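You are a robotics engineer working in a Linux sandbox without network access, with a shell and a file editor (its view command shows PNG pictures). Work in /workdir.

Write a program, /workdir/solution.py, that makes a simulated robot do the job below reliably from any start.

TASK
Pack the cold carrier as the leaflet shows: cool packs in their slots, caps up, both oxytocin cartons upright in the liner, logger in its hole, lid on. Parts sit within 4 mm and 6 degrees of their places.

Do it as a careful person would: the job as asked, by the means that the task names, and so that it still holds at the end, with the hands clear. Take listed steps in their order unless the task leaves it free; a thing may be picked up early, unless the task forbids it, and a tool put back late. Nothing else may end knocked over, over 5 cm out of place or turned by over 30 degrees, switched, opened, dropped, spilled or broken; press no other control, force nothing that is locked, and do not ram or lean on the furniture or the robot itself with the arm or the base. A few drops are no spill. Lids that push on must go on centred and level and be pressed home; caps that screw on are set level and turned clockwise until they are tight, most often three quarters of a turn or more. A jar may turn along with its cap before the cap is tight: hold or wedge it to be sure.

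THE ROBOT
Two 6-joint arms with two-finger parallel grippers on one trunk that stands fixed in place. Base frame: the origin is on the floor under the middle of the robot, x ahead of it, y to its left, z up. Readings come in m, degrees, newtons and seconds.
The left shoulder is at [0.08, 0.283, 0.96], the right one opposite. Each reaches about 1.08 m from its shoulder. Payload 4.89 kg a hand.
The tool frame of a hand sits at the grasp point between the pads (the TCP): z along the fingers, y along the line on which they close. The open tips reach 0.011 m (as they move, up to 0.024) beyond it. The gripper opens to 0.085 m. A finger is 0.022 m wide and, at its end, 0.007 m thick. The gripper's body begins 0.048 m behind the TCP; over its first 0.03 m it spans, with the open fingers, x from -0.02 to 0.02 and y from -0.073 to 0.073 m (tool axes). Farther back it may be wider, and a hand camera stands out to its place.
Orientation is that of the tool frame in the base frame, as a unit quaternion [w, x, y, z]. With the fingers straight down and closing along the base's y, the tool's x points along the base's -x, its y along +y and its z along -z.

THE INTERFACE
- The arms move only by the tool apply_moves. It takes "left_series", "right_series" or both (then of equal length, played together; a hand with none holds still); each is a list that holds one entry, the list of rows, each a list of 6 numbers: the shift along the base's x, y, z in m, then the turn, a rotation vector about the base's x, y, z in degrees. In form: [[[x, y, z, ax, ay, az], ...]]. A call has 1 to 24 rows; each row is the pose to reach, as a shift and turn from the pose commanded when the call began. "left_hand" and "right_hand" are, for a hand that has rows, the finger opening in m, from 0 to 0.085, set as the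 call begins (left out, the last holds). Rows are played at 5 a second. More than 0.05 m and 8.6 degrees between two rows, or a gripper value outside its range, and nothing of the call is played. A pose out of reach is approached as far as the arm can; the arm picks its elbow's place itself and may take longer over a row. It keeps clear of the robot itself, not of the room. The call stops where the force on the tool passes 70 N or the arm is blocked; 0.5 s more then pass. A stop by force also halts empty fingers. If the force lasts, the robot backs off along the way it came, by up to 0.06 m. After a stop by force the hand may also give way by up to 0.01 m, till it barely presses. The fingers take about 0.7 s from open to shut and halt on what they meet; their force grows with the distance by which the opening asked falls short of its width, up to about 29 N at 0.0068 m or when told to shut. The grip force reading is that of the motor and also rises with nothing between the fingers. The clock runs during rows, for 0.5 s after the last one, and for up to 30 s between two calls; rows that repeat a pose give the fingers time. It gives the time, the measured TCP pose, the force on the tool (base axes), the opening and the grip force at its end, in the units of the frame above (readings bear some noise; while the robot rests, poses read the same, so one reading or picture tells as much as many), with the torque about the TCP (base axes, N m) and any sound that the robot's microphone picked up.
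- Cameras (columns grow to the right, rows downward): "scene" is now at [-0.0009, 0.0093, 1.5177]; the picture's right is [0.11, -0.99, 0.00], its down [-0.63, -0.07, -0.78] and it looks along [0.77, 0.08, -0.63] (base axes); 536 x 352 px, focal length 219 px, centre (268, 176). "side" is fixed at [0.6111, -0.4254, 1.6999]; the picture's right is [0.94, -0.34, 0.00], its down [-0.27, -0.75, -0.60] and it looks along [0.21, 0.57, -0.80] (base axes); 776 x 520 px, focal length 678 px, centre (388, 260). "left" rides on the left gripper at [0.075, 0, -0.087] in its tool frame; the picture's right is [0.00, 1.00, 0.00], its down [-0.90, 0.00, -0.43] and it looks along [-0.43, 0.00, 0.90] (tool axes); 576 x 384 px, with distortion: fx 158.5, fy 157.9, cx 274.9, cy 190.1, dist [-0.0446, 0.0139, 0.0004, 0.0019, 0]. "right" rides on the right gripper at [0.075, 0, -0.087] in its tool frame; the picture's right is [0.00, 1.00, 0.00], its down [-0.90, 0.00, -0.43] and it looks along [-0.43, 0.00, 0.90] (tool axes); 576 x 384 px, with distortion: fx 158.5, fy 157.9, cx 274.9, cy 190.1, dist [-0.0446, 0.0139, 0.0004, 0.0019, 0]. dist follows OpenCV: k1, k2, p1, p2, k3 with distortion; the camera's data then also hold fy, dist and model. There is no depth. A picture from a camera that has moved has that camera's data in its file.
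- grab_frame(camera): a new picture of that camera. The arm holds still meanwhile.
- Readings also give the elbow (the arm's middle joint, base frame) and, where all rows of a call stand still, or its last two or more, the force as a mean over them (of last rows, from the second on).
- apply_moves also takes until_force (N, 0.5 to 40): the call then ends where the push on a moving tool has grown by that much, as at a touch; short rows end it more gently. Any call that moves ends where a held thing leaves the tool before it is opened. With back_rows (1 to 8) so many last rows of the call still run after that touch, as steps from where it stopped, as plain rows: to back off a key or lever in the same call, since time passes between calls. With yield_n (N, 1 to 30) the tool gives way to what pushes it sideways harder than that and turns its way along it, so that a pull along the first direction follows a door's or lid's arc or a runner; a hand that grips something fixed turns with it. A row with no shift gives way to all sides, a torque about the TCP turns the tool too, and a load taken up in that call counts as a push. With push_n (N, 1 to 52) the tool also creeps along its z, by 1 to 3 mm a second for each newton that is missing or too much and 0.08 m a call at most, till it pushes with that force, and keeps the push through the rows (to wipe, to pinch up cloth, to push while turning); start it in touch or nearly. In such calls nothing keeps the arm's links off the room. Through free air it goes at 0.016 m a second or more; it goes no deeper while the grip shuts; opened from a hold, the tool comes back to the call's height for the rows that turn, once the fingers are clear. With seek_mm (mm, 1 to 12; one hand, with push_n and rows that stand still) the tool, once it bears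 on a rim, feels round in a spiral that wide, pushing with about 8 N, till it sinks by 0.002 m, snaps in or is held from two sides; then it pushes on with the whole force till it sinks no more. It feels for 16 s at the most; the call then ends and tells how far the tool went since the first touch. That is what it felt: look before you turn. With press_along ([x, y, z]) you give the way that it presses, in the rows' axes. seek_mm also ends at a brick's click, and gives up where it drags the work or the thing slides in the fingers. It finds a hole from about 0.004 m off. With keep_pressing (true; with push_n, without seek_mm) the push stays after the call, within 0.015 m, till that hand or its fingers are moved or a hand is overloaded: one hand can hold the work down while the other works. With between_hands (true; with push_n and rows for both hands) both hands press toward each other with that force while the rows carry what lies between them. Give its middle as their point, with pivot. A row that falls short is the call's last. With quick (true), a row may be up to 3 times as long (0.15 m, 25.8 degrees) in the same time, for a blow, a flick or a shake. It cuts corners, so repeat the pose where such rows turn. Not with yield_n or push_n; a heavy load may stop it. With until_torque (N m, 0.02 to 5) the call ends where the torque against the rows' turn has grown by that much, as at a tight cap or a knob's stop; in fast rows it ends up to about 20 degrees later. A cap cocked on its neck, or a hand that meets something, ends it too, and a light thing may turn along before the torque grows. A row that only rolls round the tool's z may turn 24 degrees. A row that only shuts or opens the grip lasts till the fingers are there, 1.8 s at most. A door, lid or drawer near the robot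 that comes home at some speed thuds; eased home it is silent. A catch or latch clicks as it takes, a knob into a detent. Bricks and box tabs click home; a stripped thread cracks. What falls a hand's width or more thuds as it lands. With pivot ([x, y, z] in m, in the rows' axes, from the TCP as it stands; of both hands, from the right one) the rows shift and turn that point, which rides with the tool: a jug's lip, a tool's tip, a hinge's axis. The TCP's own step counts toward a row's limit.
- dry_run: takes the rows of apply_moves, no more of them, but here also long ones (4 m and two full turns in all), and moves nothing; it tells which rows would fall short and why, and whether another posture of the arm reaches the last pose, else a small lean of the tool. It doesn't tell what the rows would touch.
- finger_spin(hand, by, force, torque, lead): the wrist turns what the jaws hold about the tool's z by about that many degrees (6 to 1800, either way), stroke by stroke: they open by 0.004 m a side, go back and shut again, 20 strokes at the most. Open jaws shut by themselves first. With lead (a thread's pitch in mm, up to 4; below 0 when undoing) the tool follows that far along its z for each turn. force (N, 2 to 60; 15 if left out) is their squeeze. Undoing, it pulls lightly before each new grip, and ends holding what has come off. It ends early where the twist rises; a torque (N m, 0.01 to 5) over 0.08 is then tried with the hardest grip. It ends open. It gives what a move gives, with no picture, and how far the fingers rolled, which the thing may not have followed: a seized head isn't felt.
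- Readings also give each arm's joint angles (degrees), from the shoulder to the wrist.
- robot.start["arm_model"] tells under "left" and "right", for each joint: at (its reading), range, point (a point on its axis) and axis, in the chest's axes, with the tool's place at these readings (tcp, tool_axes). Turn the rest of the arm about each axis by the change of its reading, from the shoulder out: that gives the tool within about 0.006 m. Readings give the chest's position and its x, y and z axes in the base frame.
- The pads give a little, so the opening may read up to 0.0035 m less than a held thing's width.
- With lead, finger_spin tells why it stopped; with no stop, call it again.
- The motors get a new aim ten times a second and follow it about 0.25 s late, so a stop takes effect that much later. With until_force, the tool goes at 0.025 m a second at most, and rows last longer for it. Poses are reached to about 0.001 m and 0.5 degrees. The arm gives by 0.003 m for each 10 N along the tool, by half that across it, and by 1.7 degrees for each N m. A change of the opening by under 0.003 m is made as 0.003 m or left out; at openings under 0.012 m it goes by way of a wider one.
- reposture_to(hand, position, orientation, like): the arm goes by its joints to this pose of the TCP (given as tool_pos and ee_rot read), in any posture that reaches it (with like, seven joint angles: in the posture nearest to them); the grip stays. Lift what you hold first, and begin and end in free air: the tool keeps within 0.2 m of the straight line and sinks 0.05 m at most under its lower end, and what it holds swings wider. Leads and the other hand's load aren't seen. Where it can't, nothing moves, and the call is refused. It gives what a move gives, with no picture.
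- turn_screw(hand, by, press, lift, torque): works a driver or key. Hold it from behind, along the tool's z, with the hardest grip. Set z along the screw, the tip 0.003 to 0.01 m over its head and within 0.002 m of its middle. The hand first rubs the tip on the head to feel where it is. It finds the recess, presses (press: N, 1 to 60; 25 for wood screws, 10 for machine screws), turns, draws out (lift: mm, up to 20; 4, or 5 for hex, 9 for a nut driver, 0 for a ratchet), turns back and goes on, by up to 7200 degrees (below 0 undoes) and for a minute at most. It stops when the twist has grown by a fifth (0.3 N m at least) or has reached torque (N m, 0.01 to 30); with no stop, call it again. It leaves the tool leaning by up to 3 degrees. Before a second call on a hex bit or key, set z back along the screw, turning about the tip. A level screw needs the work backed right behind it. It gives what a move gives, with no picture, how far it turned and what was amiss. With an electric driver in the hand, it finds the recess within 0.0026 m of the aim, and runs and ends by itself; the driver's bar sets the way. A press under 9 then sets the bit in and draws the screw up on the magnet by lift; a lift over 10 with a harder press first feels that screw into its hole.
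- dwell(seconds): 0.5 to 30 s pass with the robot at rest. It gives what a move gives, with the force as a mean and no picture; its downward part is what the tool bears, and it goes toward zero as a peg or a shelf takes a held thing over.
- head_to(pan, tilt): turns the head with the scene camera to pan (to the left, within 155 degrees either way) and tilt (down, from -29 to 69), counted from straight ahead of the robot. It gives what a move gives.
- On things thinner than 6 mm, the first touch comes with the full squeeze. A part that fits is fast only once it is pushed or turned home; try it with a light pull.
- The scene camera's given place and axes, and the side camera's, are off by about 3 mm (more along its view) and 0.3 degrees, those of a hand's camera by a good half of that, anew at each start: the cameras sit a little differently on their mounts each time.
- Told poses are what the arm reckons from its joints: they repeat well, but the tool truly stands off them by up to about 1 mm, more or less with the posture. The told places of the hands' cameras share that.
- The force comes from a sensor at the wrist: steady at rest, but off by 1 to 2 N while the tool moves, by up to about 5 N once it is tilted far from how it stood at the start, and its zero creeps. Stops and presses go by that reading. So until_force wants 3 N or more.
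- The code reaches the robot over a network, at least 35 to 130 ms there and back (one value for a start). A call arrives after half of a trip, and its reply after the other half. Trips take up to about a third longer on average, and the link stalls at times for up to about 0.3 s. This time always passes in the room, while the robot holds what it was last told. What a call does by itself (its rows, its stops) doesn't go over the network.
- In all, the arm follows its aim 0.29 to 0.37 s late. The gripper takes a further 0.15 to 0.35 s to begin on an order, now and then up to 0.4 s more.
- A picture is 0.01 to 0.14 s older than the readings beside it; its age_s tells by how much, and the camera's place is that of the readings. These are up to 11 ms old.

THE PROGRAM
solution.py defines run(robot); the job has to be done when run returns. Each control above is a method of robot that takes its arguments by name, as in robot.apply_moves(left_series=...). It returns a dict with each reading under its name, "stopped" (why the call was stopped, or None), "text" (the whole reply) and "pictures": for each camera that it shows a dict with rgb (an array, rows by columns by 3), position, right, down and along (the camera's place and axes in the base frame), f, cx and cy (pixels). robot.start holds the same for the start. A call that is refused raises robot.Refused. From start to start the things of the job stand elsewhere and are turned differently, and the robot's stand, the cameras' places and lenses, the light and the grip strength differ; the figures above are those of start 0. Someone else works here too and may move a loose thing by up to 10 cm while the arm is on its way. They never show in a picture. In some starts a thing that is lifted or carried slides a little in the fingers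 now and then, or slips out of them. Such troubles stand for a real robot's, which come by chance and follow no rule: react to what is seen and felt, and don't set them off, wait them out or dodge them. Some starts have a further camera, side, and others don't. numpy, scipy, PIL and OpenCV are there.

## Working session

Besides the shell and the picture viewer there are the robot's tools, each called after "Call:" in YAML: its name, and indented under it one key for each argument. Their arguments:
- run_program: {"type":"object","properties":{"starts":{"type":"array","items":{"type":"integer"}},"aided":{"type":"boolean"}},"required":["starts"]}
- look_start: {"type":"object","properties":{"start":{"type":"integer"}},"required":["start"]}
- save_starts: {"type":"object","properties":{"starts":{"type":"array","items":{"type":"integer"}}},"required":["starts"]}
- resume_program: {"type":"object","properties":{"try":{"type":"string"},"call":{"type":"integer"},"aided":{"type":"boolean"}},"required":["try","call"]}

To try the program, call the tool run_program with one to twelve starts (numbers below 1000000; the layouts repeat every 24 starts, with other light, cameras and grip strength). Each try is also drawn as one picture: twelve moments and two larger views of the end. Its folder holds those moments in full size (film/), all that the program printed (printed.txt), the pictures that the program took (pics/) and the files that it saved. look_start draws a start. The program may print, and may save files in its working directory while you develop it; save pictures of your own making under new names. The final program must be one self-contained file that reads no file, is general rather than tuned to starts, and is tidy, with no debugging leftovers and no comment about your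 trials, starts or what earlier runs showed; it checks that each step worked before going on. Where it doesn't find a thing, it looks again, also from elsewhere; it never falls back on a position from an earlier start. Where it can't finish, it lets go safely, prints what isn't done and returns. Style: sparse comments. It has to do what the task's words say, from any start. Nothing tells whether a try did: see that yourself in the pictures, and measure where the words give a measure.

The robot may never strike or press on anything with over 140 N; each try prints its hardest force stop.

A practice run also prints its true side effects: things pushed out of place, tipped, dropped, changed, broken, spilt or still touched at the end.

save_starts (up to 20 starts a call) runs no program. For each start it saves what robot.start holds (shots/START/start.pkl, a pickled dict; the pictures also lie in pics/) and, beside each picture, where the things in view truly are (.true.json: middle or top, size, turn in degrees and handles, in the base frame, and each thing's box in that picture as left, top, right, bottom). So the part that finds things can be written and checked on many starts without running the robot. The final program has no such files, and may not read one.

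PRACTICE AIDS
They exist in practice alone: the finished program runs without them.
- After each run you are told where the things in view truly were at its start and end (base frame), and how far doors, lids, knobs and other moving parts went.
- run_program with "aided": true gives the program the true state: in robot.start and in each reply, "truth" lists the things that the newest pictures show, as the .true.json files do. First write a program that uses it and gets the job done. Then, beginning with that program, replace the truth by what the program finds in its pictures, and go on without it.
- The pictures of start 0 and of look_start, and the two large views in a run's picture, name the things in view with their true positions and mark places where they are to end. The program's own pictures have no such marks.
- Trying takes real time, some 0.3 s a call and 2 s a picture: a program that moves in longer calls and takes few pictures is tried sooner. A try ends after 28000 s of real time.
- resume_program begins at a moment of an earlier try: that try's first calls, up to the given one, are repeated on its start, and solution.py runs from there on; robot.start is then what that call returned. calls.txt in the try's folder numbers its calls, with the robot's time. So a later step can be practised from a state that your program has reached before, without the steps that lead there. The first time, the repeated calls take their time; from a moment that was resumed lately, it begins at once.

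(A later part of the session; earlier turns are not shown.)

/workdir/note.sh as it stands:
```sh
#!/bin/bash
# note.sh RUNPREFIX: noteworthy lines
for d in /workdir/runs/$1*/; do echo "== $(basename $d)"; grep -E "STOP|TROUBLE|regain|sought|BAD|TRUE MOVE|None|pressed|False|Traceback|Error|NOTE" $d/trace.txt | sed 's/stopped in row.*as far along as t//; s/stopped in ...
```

Call:
run_program:
  starts: [5,6,7,9,12,13,14,15,16,17,18,19]
  aided: true

```text
start 5: the program ran to its end; ended at 427 s after 214 calls; force stops 0; side effects: none; picture: runs/014_start5/film.png
truly, at the start (base frame, m): cold carrier middle [0.74, 0.062, 0.897], turned -82.0 degrees; cool pack middle [0.694, 0.22, 0.907], turned -86.0 degrees; cool pack middle [0.746, 0.223, 0.907], turned -86.0 degrees; cool pack middle [0.798, 0.226, 0.907], turned -86.0 degrees; cool pack middle [0.85, 0.23, 0.907], turned -86.0 degrees; liner cup middle [0.709, -0.092, 0.893], turned -73.0 degrees; purple oxytocin carton middle [0.776, -0.171, 0.9], turned 18.0 degrees; purple oxytocin carton middle [0.794, -0.071, 0.9], turned -88.0 degrees; temperature logger middle [0.919, 0.232, 0.896], turned -59.0 degrees; carrier lid middle [0.921, -0.084, 0.886], turned -87.0 degrees
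truly, at the end (base frame, m): cold carrier middle [0.74, 0.062, 0.897], turned -82.0 degrees; cool pack middle [0.786, 0.068, 0.917], turned -82.0 degrees; cool pack middle [0.694, 0.055, 0.917], turned -82.0 degrees; cool pack middle [0.747, 0.015, 0.917], turned -173.0 degrees; cool pack middle [0.734, 0.109, 0.917], turned -173.0 degrees; liner cup middle [0.74, 0.062, 0.907], turned -83.0 degrees; purple oxytocin carton middle [0.725, 0.06, 0.918], turned -81.0 degrees; purple oxytocin carton middle [0.755, 0.063, 0.918], turned -81.0 degrees; temperature logger middle [0.698, 0.008, 0.926], turned -18.0 degrees; carrier lid middle [0.74, 0.062, 0.972], turned -82.0 degrees; cool pack stand middle [0.772, 0.225, 0.862], turned -86.0 degrees

start 6: the program ran to its end; ended at 427 s after 215 calls; force stops 0; side effects: none; picture: runs/014_start6/film.png
truly, at the start (base frame, m): cold carrier middle [0.752, 0.092, 0.897], turned -82.0 degrees; cool pack middle [0.684, 0.252, 0.907], turned -94.0 degrees; cool pack middle [0.736, 0.249, 0.907], turned -94.0 degrees; cool pack middle [0.788, 0.245, 0.907], turned -94.0 degrees; cool pack middle [0.84, 0.241, 0.907], turned -94.0 degrees; liner cup middle [0.737, -0.051, 0.893], turned -92.0 degrees; purple oxytocin carton middle [0.714, -0.176, 0.9], turned -15.0 degrees; purple oxytocin carton middle [0.805, -0.1, 0.9], turned -90.0 degrees; temperature logger middle [0.911, 0.189, 0.896], turned -72.0 degrees; carrier lid middle [0.914, -0.108, 0.886], turned -87.0 degrees
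truly, at the end (base frame, m): cold carrier middle [0.753, 0.093, 0.897], turned -82.0 degrees; cool pack middle [0.8, 0.099, 0.917], turned -81.0 degrees; cool pack middle [0.707, 0.087, 0.917], turned -83.0 degrees; cool pack middle [0.761, 0.047, 0.917], turned -172.0 degrees; cool pack middle [0.747, 0.139, 0.917], turned -172.0 degrees; liner cup middle [0.754, 0.092, 0.907], turned -82.0 degrees; purple oxytocin carton middle [0.738, 0.091, 0.918], turned -82.0 degrees; purple oxytocin carton middle [0.767, 0.095, 0.918], turned -81.0 degrees; temperature logger middle [0.712, 0.038, 0.926], turned -28.0 degrees; carrier lid middle [0.754, 0.092, 0.972], turned -82.0 degrees; cool pack stand middle [0.762, 0.247, 0.862], turned -94.0 degrees

start 7: the program ran to its end; ended at 436 s after 219 calls; force stops 0; side effects: none; picture: runs/014_start7/film.png
truly, at the start (base frame, m): cold carrier middle [0.754, 0.052, 0.897], turned -82.0 degrees; cool pack middle [0.675, 0.203, 0.907], turned -90.0 degrees; cool pack middle [0.727, 0.203, 0.907], turned -90.0 degrees; cool pack middle [0.779, 0.204, 0.907], turned -90.0 degrees; cool pack middle [0.831, 0.204, 0.907], turned -90.0 degrees; liner cup middle [0.708, -0.091, 0.893], turned -84.0 degrees; purple oxytocin carton middle [0.713, -0.182, 0.9], turned 19.0 degrees; purple oxytocin carton middle [0.797, -0.131, 0.9], turned -75.0 degrees; temperature logger middle [0.882, 0.108, 0.896], turned -93.0 degrees; carrier lid middle [0.929, -0.069, 0.886], turned -91.0 degrees; cool pack stand middle [0.753, 0.204, 0.862], turned -90.0 degrees
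truly, at the end (base frame, m): cold carrier middle [0.755, 0.052, 0.897], turned -81.0 degrees; cool pack middle [0.708, 0.045, 0.917], turned -83.0 degrees; cool pack middle [0.749, 0.098, 0.917], turned -171.0 degrees; cool pack middle [0.802, 0.059, 0.917], turned -82.0 degrees; cool pack middle [0.763, 0.005, 0.917], turned -171.0 degrees; liner cup middle [0.755, 0.051, 0.907], turned 8.0 degrees; purple oxytocin carton middle [0.742, 0.048, 0.918], turned -82.0 degrees; purple oxytocin carton middle [0.77, 0.053, 0.918], turned -82.0 degrees; temperature logger middle [0.714, -0.003, 0.926], turned -29.0 degrees; carrier lid middle [0.755, 0.052, 0.972], turned -82.0 degrees; cool pack stand middle [0.753, 0.204, 0.862], turned -90.0 degrees

start 9: the program ran to its end; ended at 447 s after 214 calls; force stops 0; side effects: none; picture: runs/014_start9/film.png
truly, at the start (base frame, m): cold carrier middle [0.758, 0.058, 0.897], turned -94.0 degrees; cool pack middle [0.682, 0.196, 0.907], turned -87.0 degrees; cool pack middle [0.734, 0.199, 0.907], turned -87.0 degrees; cool pack middle [0.785, 0.202, 0.907], turned -87.0 degrees; cool pack middle [0.837, 0.205, 0.907], turned -87.0 degrees; liner cup middle [0.71, -0.095, 0.893], turned -76.0 degrees; purple oxytocin carton middle [0.779, -0.19, 0.9], turned -8.0 degrees; purple oxytocin carton middle [0.81, -0.087, 0.9], turned -99.0 degrees; temperature logger middle [0.977, 0.088, 0.896], turned -122.0 degrees; carrier lid middle [0.924, -0.129, 0.886], turned -91.0 degrees; cool pack stand middle [0.76, 0.2, 0.862], turned -87.0 degrees
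truly, at the end (base frame, m): cold carrier middle [0.758, 0.058, 0.897], turned -94.0 degrees; cool pack middle [0.712, 0.06, 0.917], turned -94.0 degrees; cool pack middle [0.762, 0.105, 0.917], turned 177.0 degrees; cool pack middle [0.756, 0.011, 0.917], turned 176.0 degrees; cool pack middle [0.805, 0.055, 0.917], turned -94.0 degrees; liner cup middle [0.758, 0.058, 0.907], turned -4.0 degrees; purple oxytocin carton middle [0.742, 0.059, 0.918], turned -94.0 degrees; purple oxytocin carton middle [0.772, 0.057, 0.918], turned -94.0 degrees; temperature logger middle [0.706, 0.013, 0.926], turned -95.0 degrees; carrier lid middle [0.759, 0.058, 0.972], turned -94.0 degrees

start 12: the program ran to its end; ended at 1269 s after 471 calls; force stops 0; side effects: none; picture: runs/014_start12/film.png
truly, at the start (base frame, m): cold carrier middle [0.739, 0.096, 0.897], turned -90.0 degrees; cool pack middle [0.742, 0.258, 0.907], turned -93.0 degrees; cool pack middle [0.793, 0.256, 0.907], turned -93.0 degrees; cool pack middle [0.845, 0.253, 0.907], turned -93.0 degrees; cool pack middle [0.897, 0.25, 0.907], turned -93.0 degrees; liner cup middle [0.701, -0.069, 0.893], turned -101.0 degrees; purple oxytocin carton middle [0.832, -0.194, 0.9], turned 2.0 degrees; purple oxytocin carton middle [0.783, -0.04, 0.9], turned -92.0 degrees; temperature logger middle [0.902, 0.132, 0.896], turned -95.0 degrees; carrier lid middle [0.922, -0.05, 0.886], turned -91.0 degrees
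truly, at the end (base frame, m): cold carrier middle [0.739, 0.096, 0.897], turned -90.0 degrees; cool pack middle [0.785, 0.096, 0.917], turned -90.0 degrees; cool pack middle [0.692, 0.097, 0.917], turned -90.0 degrees; cool pack middle [0.738, 0.049, 0.917], turned 179.0 degrees; cool pack middle [0.739, 0.143, 0.917], turned 0.0 degrees; liner cup middle [0.738, 0.097, 0.907], turned -90.0 degrees; purple oxytocin carton middle [0.752, 0.096, 0.918], turned -91.0 degrees; purple oxytocin carton middle [0.723, 0.096, 0.918], turned -90.0 degrees; temperature logger middle [0.771, -0.119, 0.892], turned -113.0 degrees; carrier lid middle [0.892, -0.069, 0.886], turned -62.0 degrees
Trying again: the carton wasn't found
Trying again: the bench has changed
Not done (a carton wouldn't go in); still to pack: carton, logger, lid

start 13: the program ran to its end; ended at 896 s after 381 calls; force stops 0; side effects: none; picture: runs/014_start13/film.png
truly, at the start (base frame, m): cold carrier middle [0.771, 0.048, 0.897], turned -89.0 degrees; cool pack middle [0.722, 0.229, 0.907], turned -82.0 degrees; cool pack middle [0.774, 0.236, 0.907], turned -82.0 degrees; cool pack middle [0.825, 0.244, 0.907], turned -82.0 degrees; cool pack middle [0.877, 0.251, 0.907], turned -82.0 degrees; liner cup middle [0.711, -0.095, 0.893], turned -101.0 degrees; purple oxytocin carton middle [0.835, -0.189, 0.9], turned 6.0 degrees; purple oxytocin carton middle [0.786, -0.095, 0.9], turned -101.0 degrees; temperature logger middle [0.953, 0.093, 0.896], turned -56.0 degrees; carrier lid middle [0.934, -0.031, 0.886], turned -90.0 degrees; cool pack stand middle [0.8, 0.24, 0.862], turned -82.0 degrees
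truly, at the end (base frame, m): cold carrier middle [0.771, 0.048, 0.897], turned -89.0 degrees; cool pack middle [0.725, 0.047, 0.917], turned -88.0 degrees; cool pack middle [0.771, 0.095, 0.917], turned -179.0 degrees; cool pack middle [0.818, 0.05, 0.917], turned -90.0 degrees; cool pack middle [0.773, 0.001, 0.917], turned -179.0 degrees; liner cup middle [0.771, 0.048, 0.907], turned 91.0 degrees; purple oxytocin carton middle [0.785, 0.048, 0.918], turned -89.0 degrees; purple oxytocin carton middle [0.755, 0.048, 0.918], turned -89.0 degrees; temperature logger middle [0.723, -0.001, 0.926], turned -14.0 degrees; carrier lid middle [0.772, 0.047, 0.972], turned -89.0 degrees
Trying again: the liner has left the fingers
Trying again: the carton has left the fingers
Trying again: the carton has left the fingers
Trying again: the lid has left the fingers
Trying again: the carrier has moved

start 14: the program ran to its end; ended at 738 s after 301 calls; force stops 0; side effects: none; picture: runs/014_start14/film.png
truly, at the start (base frame, m): cold carrier middle [0.75, 0.054, 0.897], turned -79.0 degrees; cool pack middle [0.792, 0.236, 0.907], turned -83.0 degrees; cool pack middle [0.843, 0.242, 0.907], turned -83.0 degrees; cool pack middle [0.895, 0.248, 0.907], turned -83.0 degrees; cool pack middle [0.946, 0.255, 0.907], turned -83.0 degrees; liner cup middle [0.71, -0.095, 0.893], turned -85.0 degrees; purple oxytocin carton middle [0.695, -0.172, 0.9], turned -20.0 degrees; purple oxytocin carton middle [0.787, -0.081, 0.9], turned -98.0 degrees; temperature logger middle [0.881, 0.129, 0.896], turned -94.0 degrees; carrier lid middle [0.93, -0.07, 0.886], turned -90.0 degrees; cool pack stand middle [0.869, 0.245, 0.862], turned -83.0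 degrees; logger stand middle [0.881, 0.129, 0.861], turned -94.0 degrees
truly, at the end (base frame, m): cold carrier middle [0.751, 0.054, 0.897], turned -79.0 degrees; cool pack middle [0.705, 0.046, 0.917], turned -80.0 degrees; cool pack middle [0.742, 0.101, 0.917], turned -168.0 degrees; cool pack middle [0.796, 0.064, 0.917], turned -79.0 degrees; cool pack middle [0.76, 0.009, 0.917], turned -168.0 degrees; liner cup middle [0.751, 0.054, 0.907], turned -169.0 degrees; purple oxytocin carton middle [0.736, 0.051, 0.918], turned -79.0 degrees; purple oxytocin carton middle [0.765, 0.056, 0.918], turned -77.0 degrees; temperature logger middle [0.712, -0.003, 0.926], turned -45.0 degrees; carrier lid middle [0.751, 0.054, 0.972], turned -79.0 degrees
Trying again: the carrier isn't seen twice in one place

start 15: the program ran to its end; ended at 428 s after 212 calls; force stops 0; side effects: none; picture: runs/014_start15/film.png
truly, at the start (base frame, m): cold carrier middle [0.769, 0.044, 0.897], turned -88.0 degrees; cool pack middle [0.722, 0.21, 0.907], turned -92.0 degrees; cool pack middle [0.774, 0.208, 0.907], turned -92.0 degrees; cool pack middle [0.826, 0.206, 0.907], turned -92.0 degrees; cool pack middle [0.878, 0.204, 0.907], turned -92.0 degrees; liner cup middle [0.712, -0.095, 0.893], turned -89.0 degrees; purple oxytocin carton middle [0.712, -0.181, 0.9], turned -10.0 degrees; purple oxytocin carton middle [0.822, -0.109, 0.9], turned -103.0 degrees; temperature logger middle [0.956, 0.138, 0.896], turned -75.0 degrees; carrier lid middle [0.941, -0.08, 0.886], turned -89.0 degrees; cool pack stand middle [0.8, 0.207, 0.862], turned -92.0 degrees
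truly, at the end (base frame, m): cold carrier middle [0.769, 0.044, 0.897], turned -88.0 degrees; cool pack middle [0.723, 0.044, 0.917], turned -88.0 degrees; cool pack middle [0.768, 0.091, 0.917], turned -178.0 degrees; cool pack middle [0.816, 0.045, 0.917], turned -88.0 degrees; cool pack middle [0.771, -0.003, 0.917], turned -178.0 degrees; liner cup middle [0.769, 0.044, 0.907], turned -88.0 degrees; purple oxytocin carton middle [0.754, 0.044, 0.918], turned -88.0 degrees; purple oxytocin carton middle [0.783, 0.043, 0.918], turned -88.0 degrees; temperature logger middle [0.723, -0.005, 0.926], turned -19.0 degrees; carrier lid middle [0.769, 0.044, 0.972], turned -88.0 degrees

start 16: the program ran to its end; ended at 811 s after 358 calls; force stops 0; side effects: none; picture: runs/014_start16/film.png
truly, at the start (base frame, m): cold carrier middle [0.76, 0.068, 0.897], turned -93.0 degrees; cool pack middle [0.743, 0.238, 0.907], turned -90.0 degrees; cool pack middle [0.795, 0.238, 0.907], turned -90.0 degrees; cool pack middle [0.847, 0.238, 0.907], turned -90.0 degrees; cool pack middle [0.899, 0.237, 0.907], turned -90.0 degrees; liner cup middle [0.698, -0.089, 0.893], turned -85.0 degrees; purple oxytocin carton middle [0.711, -0.171, 0.9], turned -10.0 degrees; purple oxytocin carton middle [0.799, -0.077, 0.9], turned -68.0 degrees; temperature logger middle [0.925, 0.115, 0.896], turned -94.0 degrees; carrier lid middle [0.93, -0.07, 0.886], turned -90.0 degrees; cool pack stand middle [0.821, 0.238, 0.862], turned -90.0 degrees
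truly, at the end (base frame, m): cold carrier middle [0.76, 0.068, 0.897], turned -93.0 degrees; cool pack middle [0.713, 0.071, 0.917], turned -93.0 degrees; cool pack middle [0.763, 0.115, 0.917], turned 177.0 degrees; cool pack middle [0.807, 0.066, 0.917], turned -93.0 degrees; cool pack middle [0.758, 0.021, 0.917], turned 177.0 degrees; liner cup middle [0.761, 0.068, 0.907], turned -93.0 degrees; purple oxytocin carton middle [0.745, 0.069, 0.918], turned -93.0 degrees; purple oxytocin carton middle [0.775, 0.068, 0.918], turned -93.0 degrees; temperature logger middle [0.925, 0.115, 0.896], turned -94.0 degrees; carrier lid middle [0.922, -0.067, 0.886], turned -31.0 degrees
Not done (a carton wouldn't go in); still to pack: carton, logger, lid

start 17: the program ran to its end; ended at 475 s after 237 calls; force stops 0; side effects: none; picture: runs/014_start17/film.png
truly, at the start (base frame, m): cold carrier middle [0.775, 0.062, 0.897], turned -90.0 degrees; cool pack middle [0.706, 0.203, 0.907], turned -89.0 degrees; cool pack middle [0.758, 0.204, 0.907], turned -89.0 degrees; cool pack middle [0.81, 0.204, 0.907], turned -89.0 degrees; cool pack middle [0.862, 0.205, 0.907], turned -89.0 degrees; liner cup middle [0.728, -0.079, 0.893], turned -99.0 degrees; purple oxytocin carton middle [0.755, -0.177, 0.9], turned -22.0 degrees; purple oxytocin carton middle [0.819, -0.077, 0.9], turned -97.0 degrees; temperature logger middle [0.964, 0.046, 0.896], turned -96.0 degrees; carrier lid middle [0.937, -0.075, 0.886], turned -87.0 degrees; cool pack stand middle [0.784, 0.204, 0.862], turned -89.0 degrees
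truly, at the end (base frame, m): cold carrier middle [0.775, 0.062, 0.897], turned -90.0 degrees; cool pack middle [0.728, 0.061, 0.917], turned -90.0 degrees; cool pack middle [0.775, 0.109, 0.917], turned 180.0 degrees; cool pack middle [0.822, 0.062, 0.917], turned -90.0 degrees; cool pack middle [0.776, 0.016, 0.917], turned 179.0 degrees; liner cup middle [0.775, 0.062, 0.907], turned -180.0 degrees; purple oxytocin carton middle [0.759, 0.06, 0.918], turned -89.0 degrees; purple oxytocin carton middle [0.79, 0.061, 0.918], turned -90.0 degrees; temperature logger middle [0.727, 0.013, 0.926], turned -10.0 degrees; carrier lid middle [0.775, 0.062, 0.972], turned -90.0 degrees

start 18: the program ran to its end; ended at 1019 s after 518 calls; force stops 0; side effects: none; picture: runs/014_start18/film.png
truly, at the start (base frame, m): cold carrier middle [0.751, 0.044, 0.897], turned -93.0 degrees; cool pack middle [0.7, 0.212, 0.907], turned -88.0 degrees; cool pack middle [0.752, 0.214, 0.907], turned -88.0 degrees; cool pack middle [0.804, 0.215, 0.907], turned -88.0 degrees; cool pack middle [0.856, 0.217, 0.907], turned -88.0 degrees; liner cup middle [0.701, -0.085, 0.893], turned -89.0 degrees; purple oxytocin carton middle [0.77, -0.175, 0.9], turned 6.0 degrees; purple oxytocin carton middle [0.851, -0.133, 0.9], turned -104.0 degrees; temperature logger middle [0.93, 0.176, 0.896], turned -108.0 degrees; carrier lid middle [0.935, 0.004, 0.886], turned -103.0 degrees; cool pack stand middle [0.778, 0.215, 0.862], turned -88.0 degrees
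truly, at the end (base frame, m): cold carrier middle [0.751, 0.044, 0.897], turned -93.0 degrees; cool pack middle [0.704, 0.046, 0.917], turned -94.0 degrees; cool pack middle [0.752, 0.091, 0.917], turned 177.0 degrees; cool pack middle [0.75, -0.003, 0.917], turned 177.0 degrees; cool pack middle [0.798, 0.042, 0.917], turned -93.0 degrees; liner cup middle [0.751, 0.044, 0.907], turned -3.0 degrees; purple oxytocin carton middle [0.736, 0.044, 0.918], turned -93.0 degrees; purple oxytocin carton middle [0.765, 0.044, 0.918], turned -92.0 degrees; temperature logger middle [0.7, -0.002, 0.926], turned -83.0 degrees; carrier lid middle [0.927, -0.013, 0.886], turned -93.0 degrees
Trying again: the carrier has moved
Trying again: the carrier has moved
Trying again: the carrier has moved
Trying again: the carrier has moved
Trying again: the carrier has moved
Trying again: the carrier has moved
Trying again: the carrier has moved
Trying again: the carrier has moved
Trying again: the carrier has moved
Trying again: the carrier has moved
Trying again: the carrier has moved
Trying again: the carrier has moved
Trying again: the carrier has moved
Trying again: the carrier has moved
Not done (a lid wouldn't go in); still to pack: lid

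start 19: the program ran to its end; ended at 2313 s after 813 calls; force stops 0; side effects: none; picture: runs/014_start19/film.png
truly, at the start (base frame, m): cold carrier middle [0.758, 0.054, 0.897], turned -96.0 degrees; cool pack middle [0.696, 0.223, 0.907], turned -98.0 degrees; cool pack middle [0.747, 0.215, 0.907], turned -98.0 degrees; cool pack middle [0.799, 0.208, 0.907], turned -98.0 degrees; cool pack middle [0.85, 0.201, 0.907], turned -98.0 degrees; liner cup middle [0.715, -0.095, 0.893], turned -95.0 degrees; purple oxytocin carton middle [0.724, -0.161, 0.9], turned -2.0 degrees; purple oxytocin carton middle [0.816, -0.118, 0.9], turned -90.0 degrees; temperature logger middle [0.941, 0.111, 0.896], turned -91.0 degrees; carrier lid middle [0.93, -0.07, 0.886], turned -90.0 degrees; cool pack stand middle [0.773, 0.212, 0.862], turned -98.0 degrees
truly, at the end (base frame, m): cold carrier middle [0.758, 0.054, 0.897], turned -96.0 degrees; cool pack middle [0.712, 0.058, 0.917], turned -96.0 degrees; cool pack middle [0.764, 0.101, 0.917], turned 173.0 degrees; cool pack middle [0.754, 0.008, 0.917], turned 174.0 degrees; cool pack middle [0.805, 0.049, 0.917], turned -97.0 degrees; liner cup middle [0.715, -0.095, 0.893], turned -95.0 degrees; purple oxytocin carton middle [0.724, -0.161, 0.9], turned -2.0 degrees; purple oxytocin carton middle [0.816, -0.118, 0.9], turned -90.0 degrees; temperature logger middle [0.941, 0.111, 0.896], turned -91.0 degrees; carrier lid middle [0.93, -0.07, 0.886], turned -90.0 degrees
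Trying again: the liner isn't seen twice in one place
Trying again: the liner isn't seen twice in one place
Trying again: the liner isn't seen twice in one place
Trying again: the liner isn't seen twice in one place
Trying again: the liner isn't seen twice in one place
Trying again: the liner isn't seen twice in one place
Trying again: the liner isn't seen twice in one place
Trying again: the liner isn't seen twice in one place
Trying again: the liner isn't seen twice in one place
Trying again: the liner isn't seen twice in one place
Trying again: the liner isn't seen twice in one place
Trying again: the liner isn't seen twice in one place
Trying again: the liner isn't seen twice in one place
Trying again: the liner isn't seen twice in one place
Not done (a liner wouldn't go in); still to pack: liner, carton, logger, lid
```

```bash
cd /workdir; ./note.sh 014 190 | grep -v -E "pressed|carrier d 0.2. fill 0.00" | cut -c1-190 | head -120
```

```text
== 014_start12
   65 #34 collect cool pack False 9.1s ['err [0.4 0.  0.1] yaw -1.9 tilt 0.0/0', 'err [ 0.1  0.  -0.3] yaw -0.2 tilt 0.0/0', 'err [ 1.5 -0.7 -0.3] yaw -1.0 tilt 0.1/0'] ['0.92/0.86', '0.94/0
  311 #164 seated carton False 0.0s [-0.  14.3 40.1] [] err [ 1.3  0.2 22.1] yaw 0.6 tilt 0.1/0
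  328 #172 seated carton False 0.2s [-0.7 14.3 40.3] [] err [ 1.3  0.2 22.1] yaw 0.6 tilt 0.1/0
  328 #172   regain carton True 71.7s [0.742, 0.077, 0.945] err [-10.2 -18.9  26.8] yaw 59.6 tilt 67.6/0 ['0.55/0.65', '0.59/0.58', '0.55/0.61', '0.52/0.35']
  328 #172 sought carton
  356 #175   measure carton d 0.21 fill 0.46 sup 0.84 n 32 BAD err [ -9.7 -19.6  28.8] yaw 73.6 tilt 83.5/0
  356 #175   regain carton False 0.0s [0.742, 0.077, 0.945] err [-10.2 -18.9  26.8] yaw 59.6 tilt 67.6/0 []
  372 #183 seated carton False 0.0s [64.7  5.6 76.1] [] err [-10.2 -18.9  26.8] yaw 59.6 tilt 67.6/0
  372 #183   regain carton True 22.6s [0.761, 0.12, 0.946] err [ 8.5 23.7 28.2] yaw 117.0 tilt 96.1/0 ['0.57/0.57', '0.69/0.30', '0.57/0.33', '0.69/0.27']
  372 #183 sought carton
  372 #183 fetched carton None
  399 #185   measure carrier d 0.20 fill 0.91 sup 0.00 n 0 BAD err [ 0.3 -0.2 -0. ] yaw -0.6 tilt 0.0/0
  399 #185   regain carrier False 1.0s [0.739, 0.096, 0.897] err [ 0.3 -0.2 -0.4] yaw -0.6 tilt 0.0/0 ['0.74/0.23', '0.73/0.22', '0.73/0.21', '0.64/0.23']
  413 #193 seated carrier False 0.0s [0. 0. 0.] [] err [ 0.3 -0.2 -0.4] yaw -0.6 tilt 0.0/0
  413 #193   regain carrier True 34.3s [0.739, 0.096, 0.897] err [ 0.  -0.2 -0.2] yaw -0.6 tilt 0.0/0 ['0.79/0.83', '0.77/0.84', '0.75/0.84', '0.75/0.84']
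  413 #193 sought carrier
  445 #195   measure carrier d 0.20 fill 0.91 sup 0.00 n 0 BAD err [ 0.  -0.2 -0. ] yaw -0.6 tilt 0.0/0
  445 #195   regain carrier False 1.0s [0.739, 0.096, 0.897] err [ 0.  -0.2 -0.2] yaw -0.6 tilt 0.0/0 ['0.74/0.24', '0.72/0.22', '0.74/0.21', '0.64/0.22']
  459 #203 seated carrier False 0.0s [0. 0. 0.] [] err [ 0.  -0.2 -0.2] yaw -0.6 tilt 0.0/0
  459 #203   regain carrier True 26.8s [0.739, 0.096, 0.897] err [ 0.1 -0.2 -0.1] yaw -0.6 tilt 0.1/0 ['0.78/0.82', '0.76/0.82', '0.74/0.82', '0.74/0.82']
  459 #203 sought carrier
  490 #205   measure carrier d 0.20 fill 0.89 sup 0.00 n 0 BAD err [ 0.1 -0.2 -0. ] yaw -0.6 tilt 0.0/0
  490 #205   regain carrier False 0.9s [0.739, 0.096, 0.897] err [ 0.1 -0.2 -0.1] yaw -0.6 tilt 0.1/0 ['0.72/0.27', '0.70/0.23', '0.72/0.22', '0.62/0.23']
  504 #213 seated carrier False 0.0s [0. 0. 0.] [] err [ 0.1 -0.2 -0.1] yaw -0.6 tilt 0.1/0
  504 #213   regain carrier True 37.7s [0.739, 0.096, 0.897] err [ 0.1 -0.4  0.1] yaw -0.6 tilt 0.1/0 ['0.78/0.81', '0.76/0.82', '0.76/0.82', '0.76/0.81']
  504 #213 sought carrier
  548 #222   measure carton d 0.24 fill 0.48 sup 0.82 n 36 BAD err [ 0.8 23.3 24.1] yaw -137.4 tilt 92.5/0
  548 #222   regain carton False 0.0s [0.761, 0.12, 0.946] err [ 8.5 23.7 28.2] yaw 117.0 tilt 96.1/0 []
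  566 #230 seated carton False 0.0s [-72.8  12.9 101.7] [] err [ 8.5 23.7 28.2] yaw 117.0 tilt 96.1/0
  566 #230   regain carton False 19.0s [0.761, 0.12, 0.946] err [ 8.5 23.7 28.2] yaw 117.0 tilt 96.1/0 ['0.67/0.68', '0.46/0.69', '0.45/0.62', '0.42/0.67']
  591 #238 seated carton False 0.0s [-73.   12.6 101.5] [] err [ 8.5 23.7 28.2] yaw 117.0 tilt 96.1/0
  591 #238   regain carton False 34.3s [0.761, 0.12, 0.946] err [ 8.5 23.7 28.2] yaw 117.0 tilt 96.1/0 ['0.70/0.24', '0.70/0.22', '0.70/0.22', '0.66/0.20']
  630 #246 seated carton False 0.0s [-72.9  12.7 102. ] [] err [ 8.5 23.7 28.2] yaw 117.0 tilt 96.1/0
  630 #246   regain carton False 41.4s [0.761, 0.12, 0.946] err [ 8.5 23.7 28.2] yaw 117.0 tilt 96.1/0 ['0.59/0.57', '0.59/0.51', '0.48/0.51', '0.59/0.38']
  672 #255 seated carton False 0.0s [-73.4  12.4 100.5] [] err [ 8.5 23.7 28.2] yaw 117.0 tilt 96.1/0
  672 #255   regain carton False 37.7s [0.761, 0.12, 0.946] err [ 8.5 23.7 28.2] yaw 117.0 tilt 96.1/0 ['0.73/0.53', '0.72/0.51', '0.68/0.53', '0.53/0.51']
  716 #264 seated carton False 0.0s [-72.8  12.4 101.8] [] err [ 8.5 23.7 28.2] yaw 117.0 tilt 96.1/0
  716 #264   regain carton False 38.4s [0.761, 0.12, 0.946] err [ 8.5 23.7 28.2] yaw 117.0 tilt 96.1/0 ['0.62/0.54', '0.57/0.45', '0.63/0.39', '0.64/0.36']
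  716 #264 TROUBLE the carton wasn't found
  769 #271    STOP left  F [0.2, 0.2, 1.5] w 0.018 z 0.9349 
  774 #275 NOTE set down [0.782, -0.049, 0.85] tilt 0
  787 #283 seated carton False 0.1s [-72.9  12.2 101.9] [] err [ 8.5 23.7 28.2] yaw 117.0 tilt 96.1/0
  787 #283   regain carton True 17.9s [0.748, 0.074, 0.944] err [ -3.7 -22.2  25.8] yaw -105.0 tilt 87.4/0 ['0.55/0.97', '0.61/0.83', '0.56/0.85', '0.54/0.86']
  787 #283 sought carton
  787 #283 fetched carton None
  830 #294   measure carton d 0.29 fill 0.41 sup 0.79 n 15 BAD err [ -1.3 -24.2  22.3] yaw -13.6 tilt 102.5/0
  830 #294   regain carton False 0.2s [0.748, 0.074, 0.944] err [ -3.7 -22.2  25.8] yaw -105.0 tilt 87.4/0 ['0.10/0.00', '0.10/0.00', '0.00/0.00', '0.00/0.00']
  847 #302 seated carton False 0.0s [71.9  9.4 91.9] [] err [ -3.7 -22.2  25.8] yaw -105.0 tilt 87.4/0
  847 #302   regain carton True 16.0s [0.762, 0.103, 0.92] err [9.8 6.6 1.5] yaw -1.3 tilt 31.6/0 ['0.56/0.64', '0.57/0.53', '0.56/0.48', '0.44/0.55']
  847 #302 sought carton
  847 #302 TROUBLE the bench has changed
  883 #309    STOP right F [0.7, 1.0, 0.7] w 0.0176 z 0.9363 
  888 #313 NOTE set down [0.772, -0.119, 0.85] tilt 0
  888 #313 fetched carton None
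  921 #324    STOP right F [0.6, 1.4, 0.2] w 0.07 z 0.9181 
  926 #328 NOTE set down [0.892, -0.069, 0.85] tilt 0
  926 #328 fetched carton None
  955 #338    STOP right F [0.9, 1.3, -1.3] w 0.07 z 0.9174 
  960 #342 NOTE set down [0.892, -0.069, 0.85] tilt 0
  960 #342 fetched carton None
  989 #352    STOP right F [0.4, 2.1, 0.8] w 0.07 z 0.9175 
  994 #356 NOTE set down [0.892, -0.069, 0.85] tilt 0
  994 #356 fetched carton None
 1023 #367    STOP right F [1.3, 0.9, -1.0] w 0.07 z 0.9179 
 1028 #371 NOTE set down [0.892, -0.069, 0.85] tilt 0
 1028 #371 fetched carton None
 1058 #382    STOP right F [1.6, 1.8, -1.1] w 0.07 z 0.918 
 1062 #386 NOTE set down [0.892, -0.069, 0.85] tilt 0
 1062 #386 fetched carton None
 1091 #396    STOP right F [1.3, 0.7, -1.9] w 0.07 z 0.9179 
 1096 #400 NOTE set down [0.892, -0.069, 0.85] tilt 0
 1096 #400 fetched carton None
 1125 #410    STOP right F [0.3, 1.6, -1.1] w 0.07 z 0.9173 
 1130 #414 NOTE set down [0.892, -0.069, 0.85] tilt 0
 1130 #414 fetched carton None
 1159 #424    STOP right  F [1.1, 1.1, -0.5] w 0.07 z 0.9179 
 1164 #428 NOTE set down [0.892, -0.069, 0.85] tilt 0
 1164 #428 fetched carton None
 1193 #438    STOP right F [1.9, 1.2, 0.2] w 0.07 z 0.917 
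 1198 #442 NOTE set down [0.892, -0.069, 0.85] tilt 0
 1198 #442 fetched carton None
 1226 #452    STOP right F [1.4, 1.0, -0.9] w 0.07 z 0.9178 
 1232 #456 NOTE set down [0.892, -0.069, 0.85] tilt 0
 1232 #456 fetched carton None
 1261 #466    STOP right  F [1.1, 1.8, -0.6] w 0.07 z 0.9178 
 1266 #470 NOTE set down [0.892, -0.069, 0.85] tilt 0
== 014_start13
  217 #109    STOP left stopped in row 6 (left hand): the held thing left the tool; the commanded pose is now the measured one F [-0.3, 1.1, -0.4] w 0.0569 z 1.037 
  218 #110 TROUBLE the liner has left the fingers
  235 #118 seated liner False 0.0s [142.1 -64.1  97.7] [] err [-27.5 -15.8  96.5] yaw 4.3 tilt 0.2/0
  235 #118   regain liner True 2.0s [0.74, -0.08, 0.893] err [ 0.7  0.  -0.2] yaw -0.1 tilt 0.1/0 ['0.92/0.99', '0.92/0.98', '0.90/0.99', '0.90/0.98']
  235 #118 sought liner
  329 #165    STOP right stopped in row 9 (right hand): the held thing left the tool; the commanded pose is now the measured one F [0.3, 0.3, 0.6] w 0.0484 z 1.0844 heard: thud
  330 #166 TROUBLE the carton has left the fingers
  342 #173 seated carton False 0.1s [ 77.9  27.7 134.7] [] err [ -8.5  43.5 134.2] yaw -15.6 tilt 0.2/0
  342 #173   regain carton False 39.9s [0.802, -0.029, 1.034] err [ -8.5  43.5 134.2] yaw -15.6 tilt 0.2/0 ['0.85/0.37', '0.85/0.33', '0.85/0.32', '0.75/0.36']
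  374 #182 seated carton False 0.5s [ 78.6  29.1 135.5] [] err [ -8.5  43.5 134.2] yaw -15.6 tilt 0.2/0
  374 #182   regain carton True 71.8s [0.808, -0.071, 0.899] err [-1.5  1.7 -1.5] yaw -0.6 tilt 0.1/0 ['0.85/0.68', '0.80/0.72', '0.79/0.48', '0.79/0.48']
  374 #182 sought carton
  410 #185   measure logger d 0.36 fill 0.51 sup 1.00 n 18 BAD err [-4.4 -3.7 -1. ] yaw 0.0 tilt 0.0/0
  410 #185   regain logger False 0.1s [0.953, 0.091, 0.897] err [-0.4 -1.8  0.6] yaw -0.1 tilt 0.0/0 ['0.53/1.00', '0.52/1.00', '0.51/1.00', '0.50/1.00']
  428 #193 seated logger False 0.0s [-39.2 182.    4.2] [] err [-0.4 -1.8  0.6] yaw -0.1 tilt 0.0/0
  428 #193   regain logger True 2.1s [0.953, 0.092, 0.894] err [-0.1 -0.9 -1.6] yaw 0.4 tilt 0.0/0 ['0.80/0.92', '0.80/0.92', '0.30/0.42', '0.30/0.38']
  428 #193 sought logger
  439 #196   measure logger d 0.36 fill 0.49 sup 1.00 n 19 BAD err [-3.1 -3.4 -1.1] yaw -0.5 tilt 0.0/0
  439 #196   regain logger False 0.2s [0.953, 0.092, 0.894] err [-0.1 -0.9 -1.6] yaw 0.4 tilt 0.0/0 ['0.54/1.00', '0.54/1.00', '0.51/1.00', '0.50/1.00']
  456 #204 seated logger False 0.0s [-40.2 182.2   1.6] [] err [-0.1 -0.9 -1.6] yaw 0.4 tilt 0.0/0
  456 #204   regain logger True 4.9s [0.953, 0.092, 0.894] err [ 0.1 -0.9 -1.6] yaw -0.1 tilt 0.0/0 ['0.80/0.93', '0.80/0.92', '0.30/0.37', '0.43/0.24']
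  456 #204 sought logger
  468 #207   measure logger d 0.36 fill 0.52 sup 1.00 n 19 BAD err [-2.5 -2.8 -1.1] yaw -0.4 tilt 0.0/0
  468 #207   regain logger False 0.5s [0.953, 0.092, 0.894] err [ 0.1 -0.9 -1.6] yaw -0.1 tilt 0.0/0 ['0.55/1.00', '0.52/1.00', '0.52/1.00', '0.52/1.00']
  485 #215 seated logger False 0.0s [-40.2 182.4   1.8] [] err [ 0.1 -0.9 -1.6] yaw -0.1 tilt 0.0/0
  485 #215   regain logger True 2.6s [0.953, 0.092, 0.895] err [-0.2 -0.8 -1.4] yaw -0.3 tilt 0.0/0 ['0.79/0.94', '0.79/0.93', '0.29/0.39', '0.28/0.35']
  485 #215 sought logger
  496 #218   measure logger d 0.36 fill 0.50 sup 1.00 n 19 BAD err [-3.8 -4.8 -0.9] yaw -0.5 tilt 0.0/0
  496 #218   regain logger False 0.1s [0.953, 0.092, 0.895] err [-0.2 -0.8 -1.4] yaw -0.3 tilt 0.0/0 ['0.52/1.00', '0.52/1.00', '0.50/1.00', '0.50/1.00']
  513 #226 seated logger False 0.0s [-40.4 182.2   1.7] [] err [-0.2 -0.8 -1.4] yaw -0.3 tilt 0.0/0
  513 #226   regain logger True 2.0s [0.953, 0.092, 0.895] err [-0.2 -1.  -1.3] yaw 0.3 tilt 0.0/0 ['0.80/0.93', '0.79/0.92', '0.30/0.39', '0.30/0.38']
  513 #226 sought logger
```

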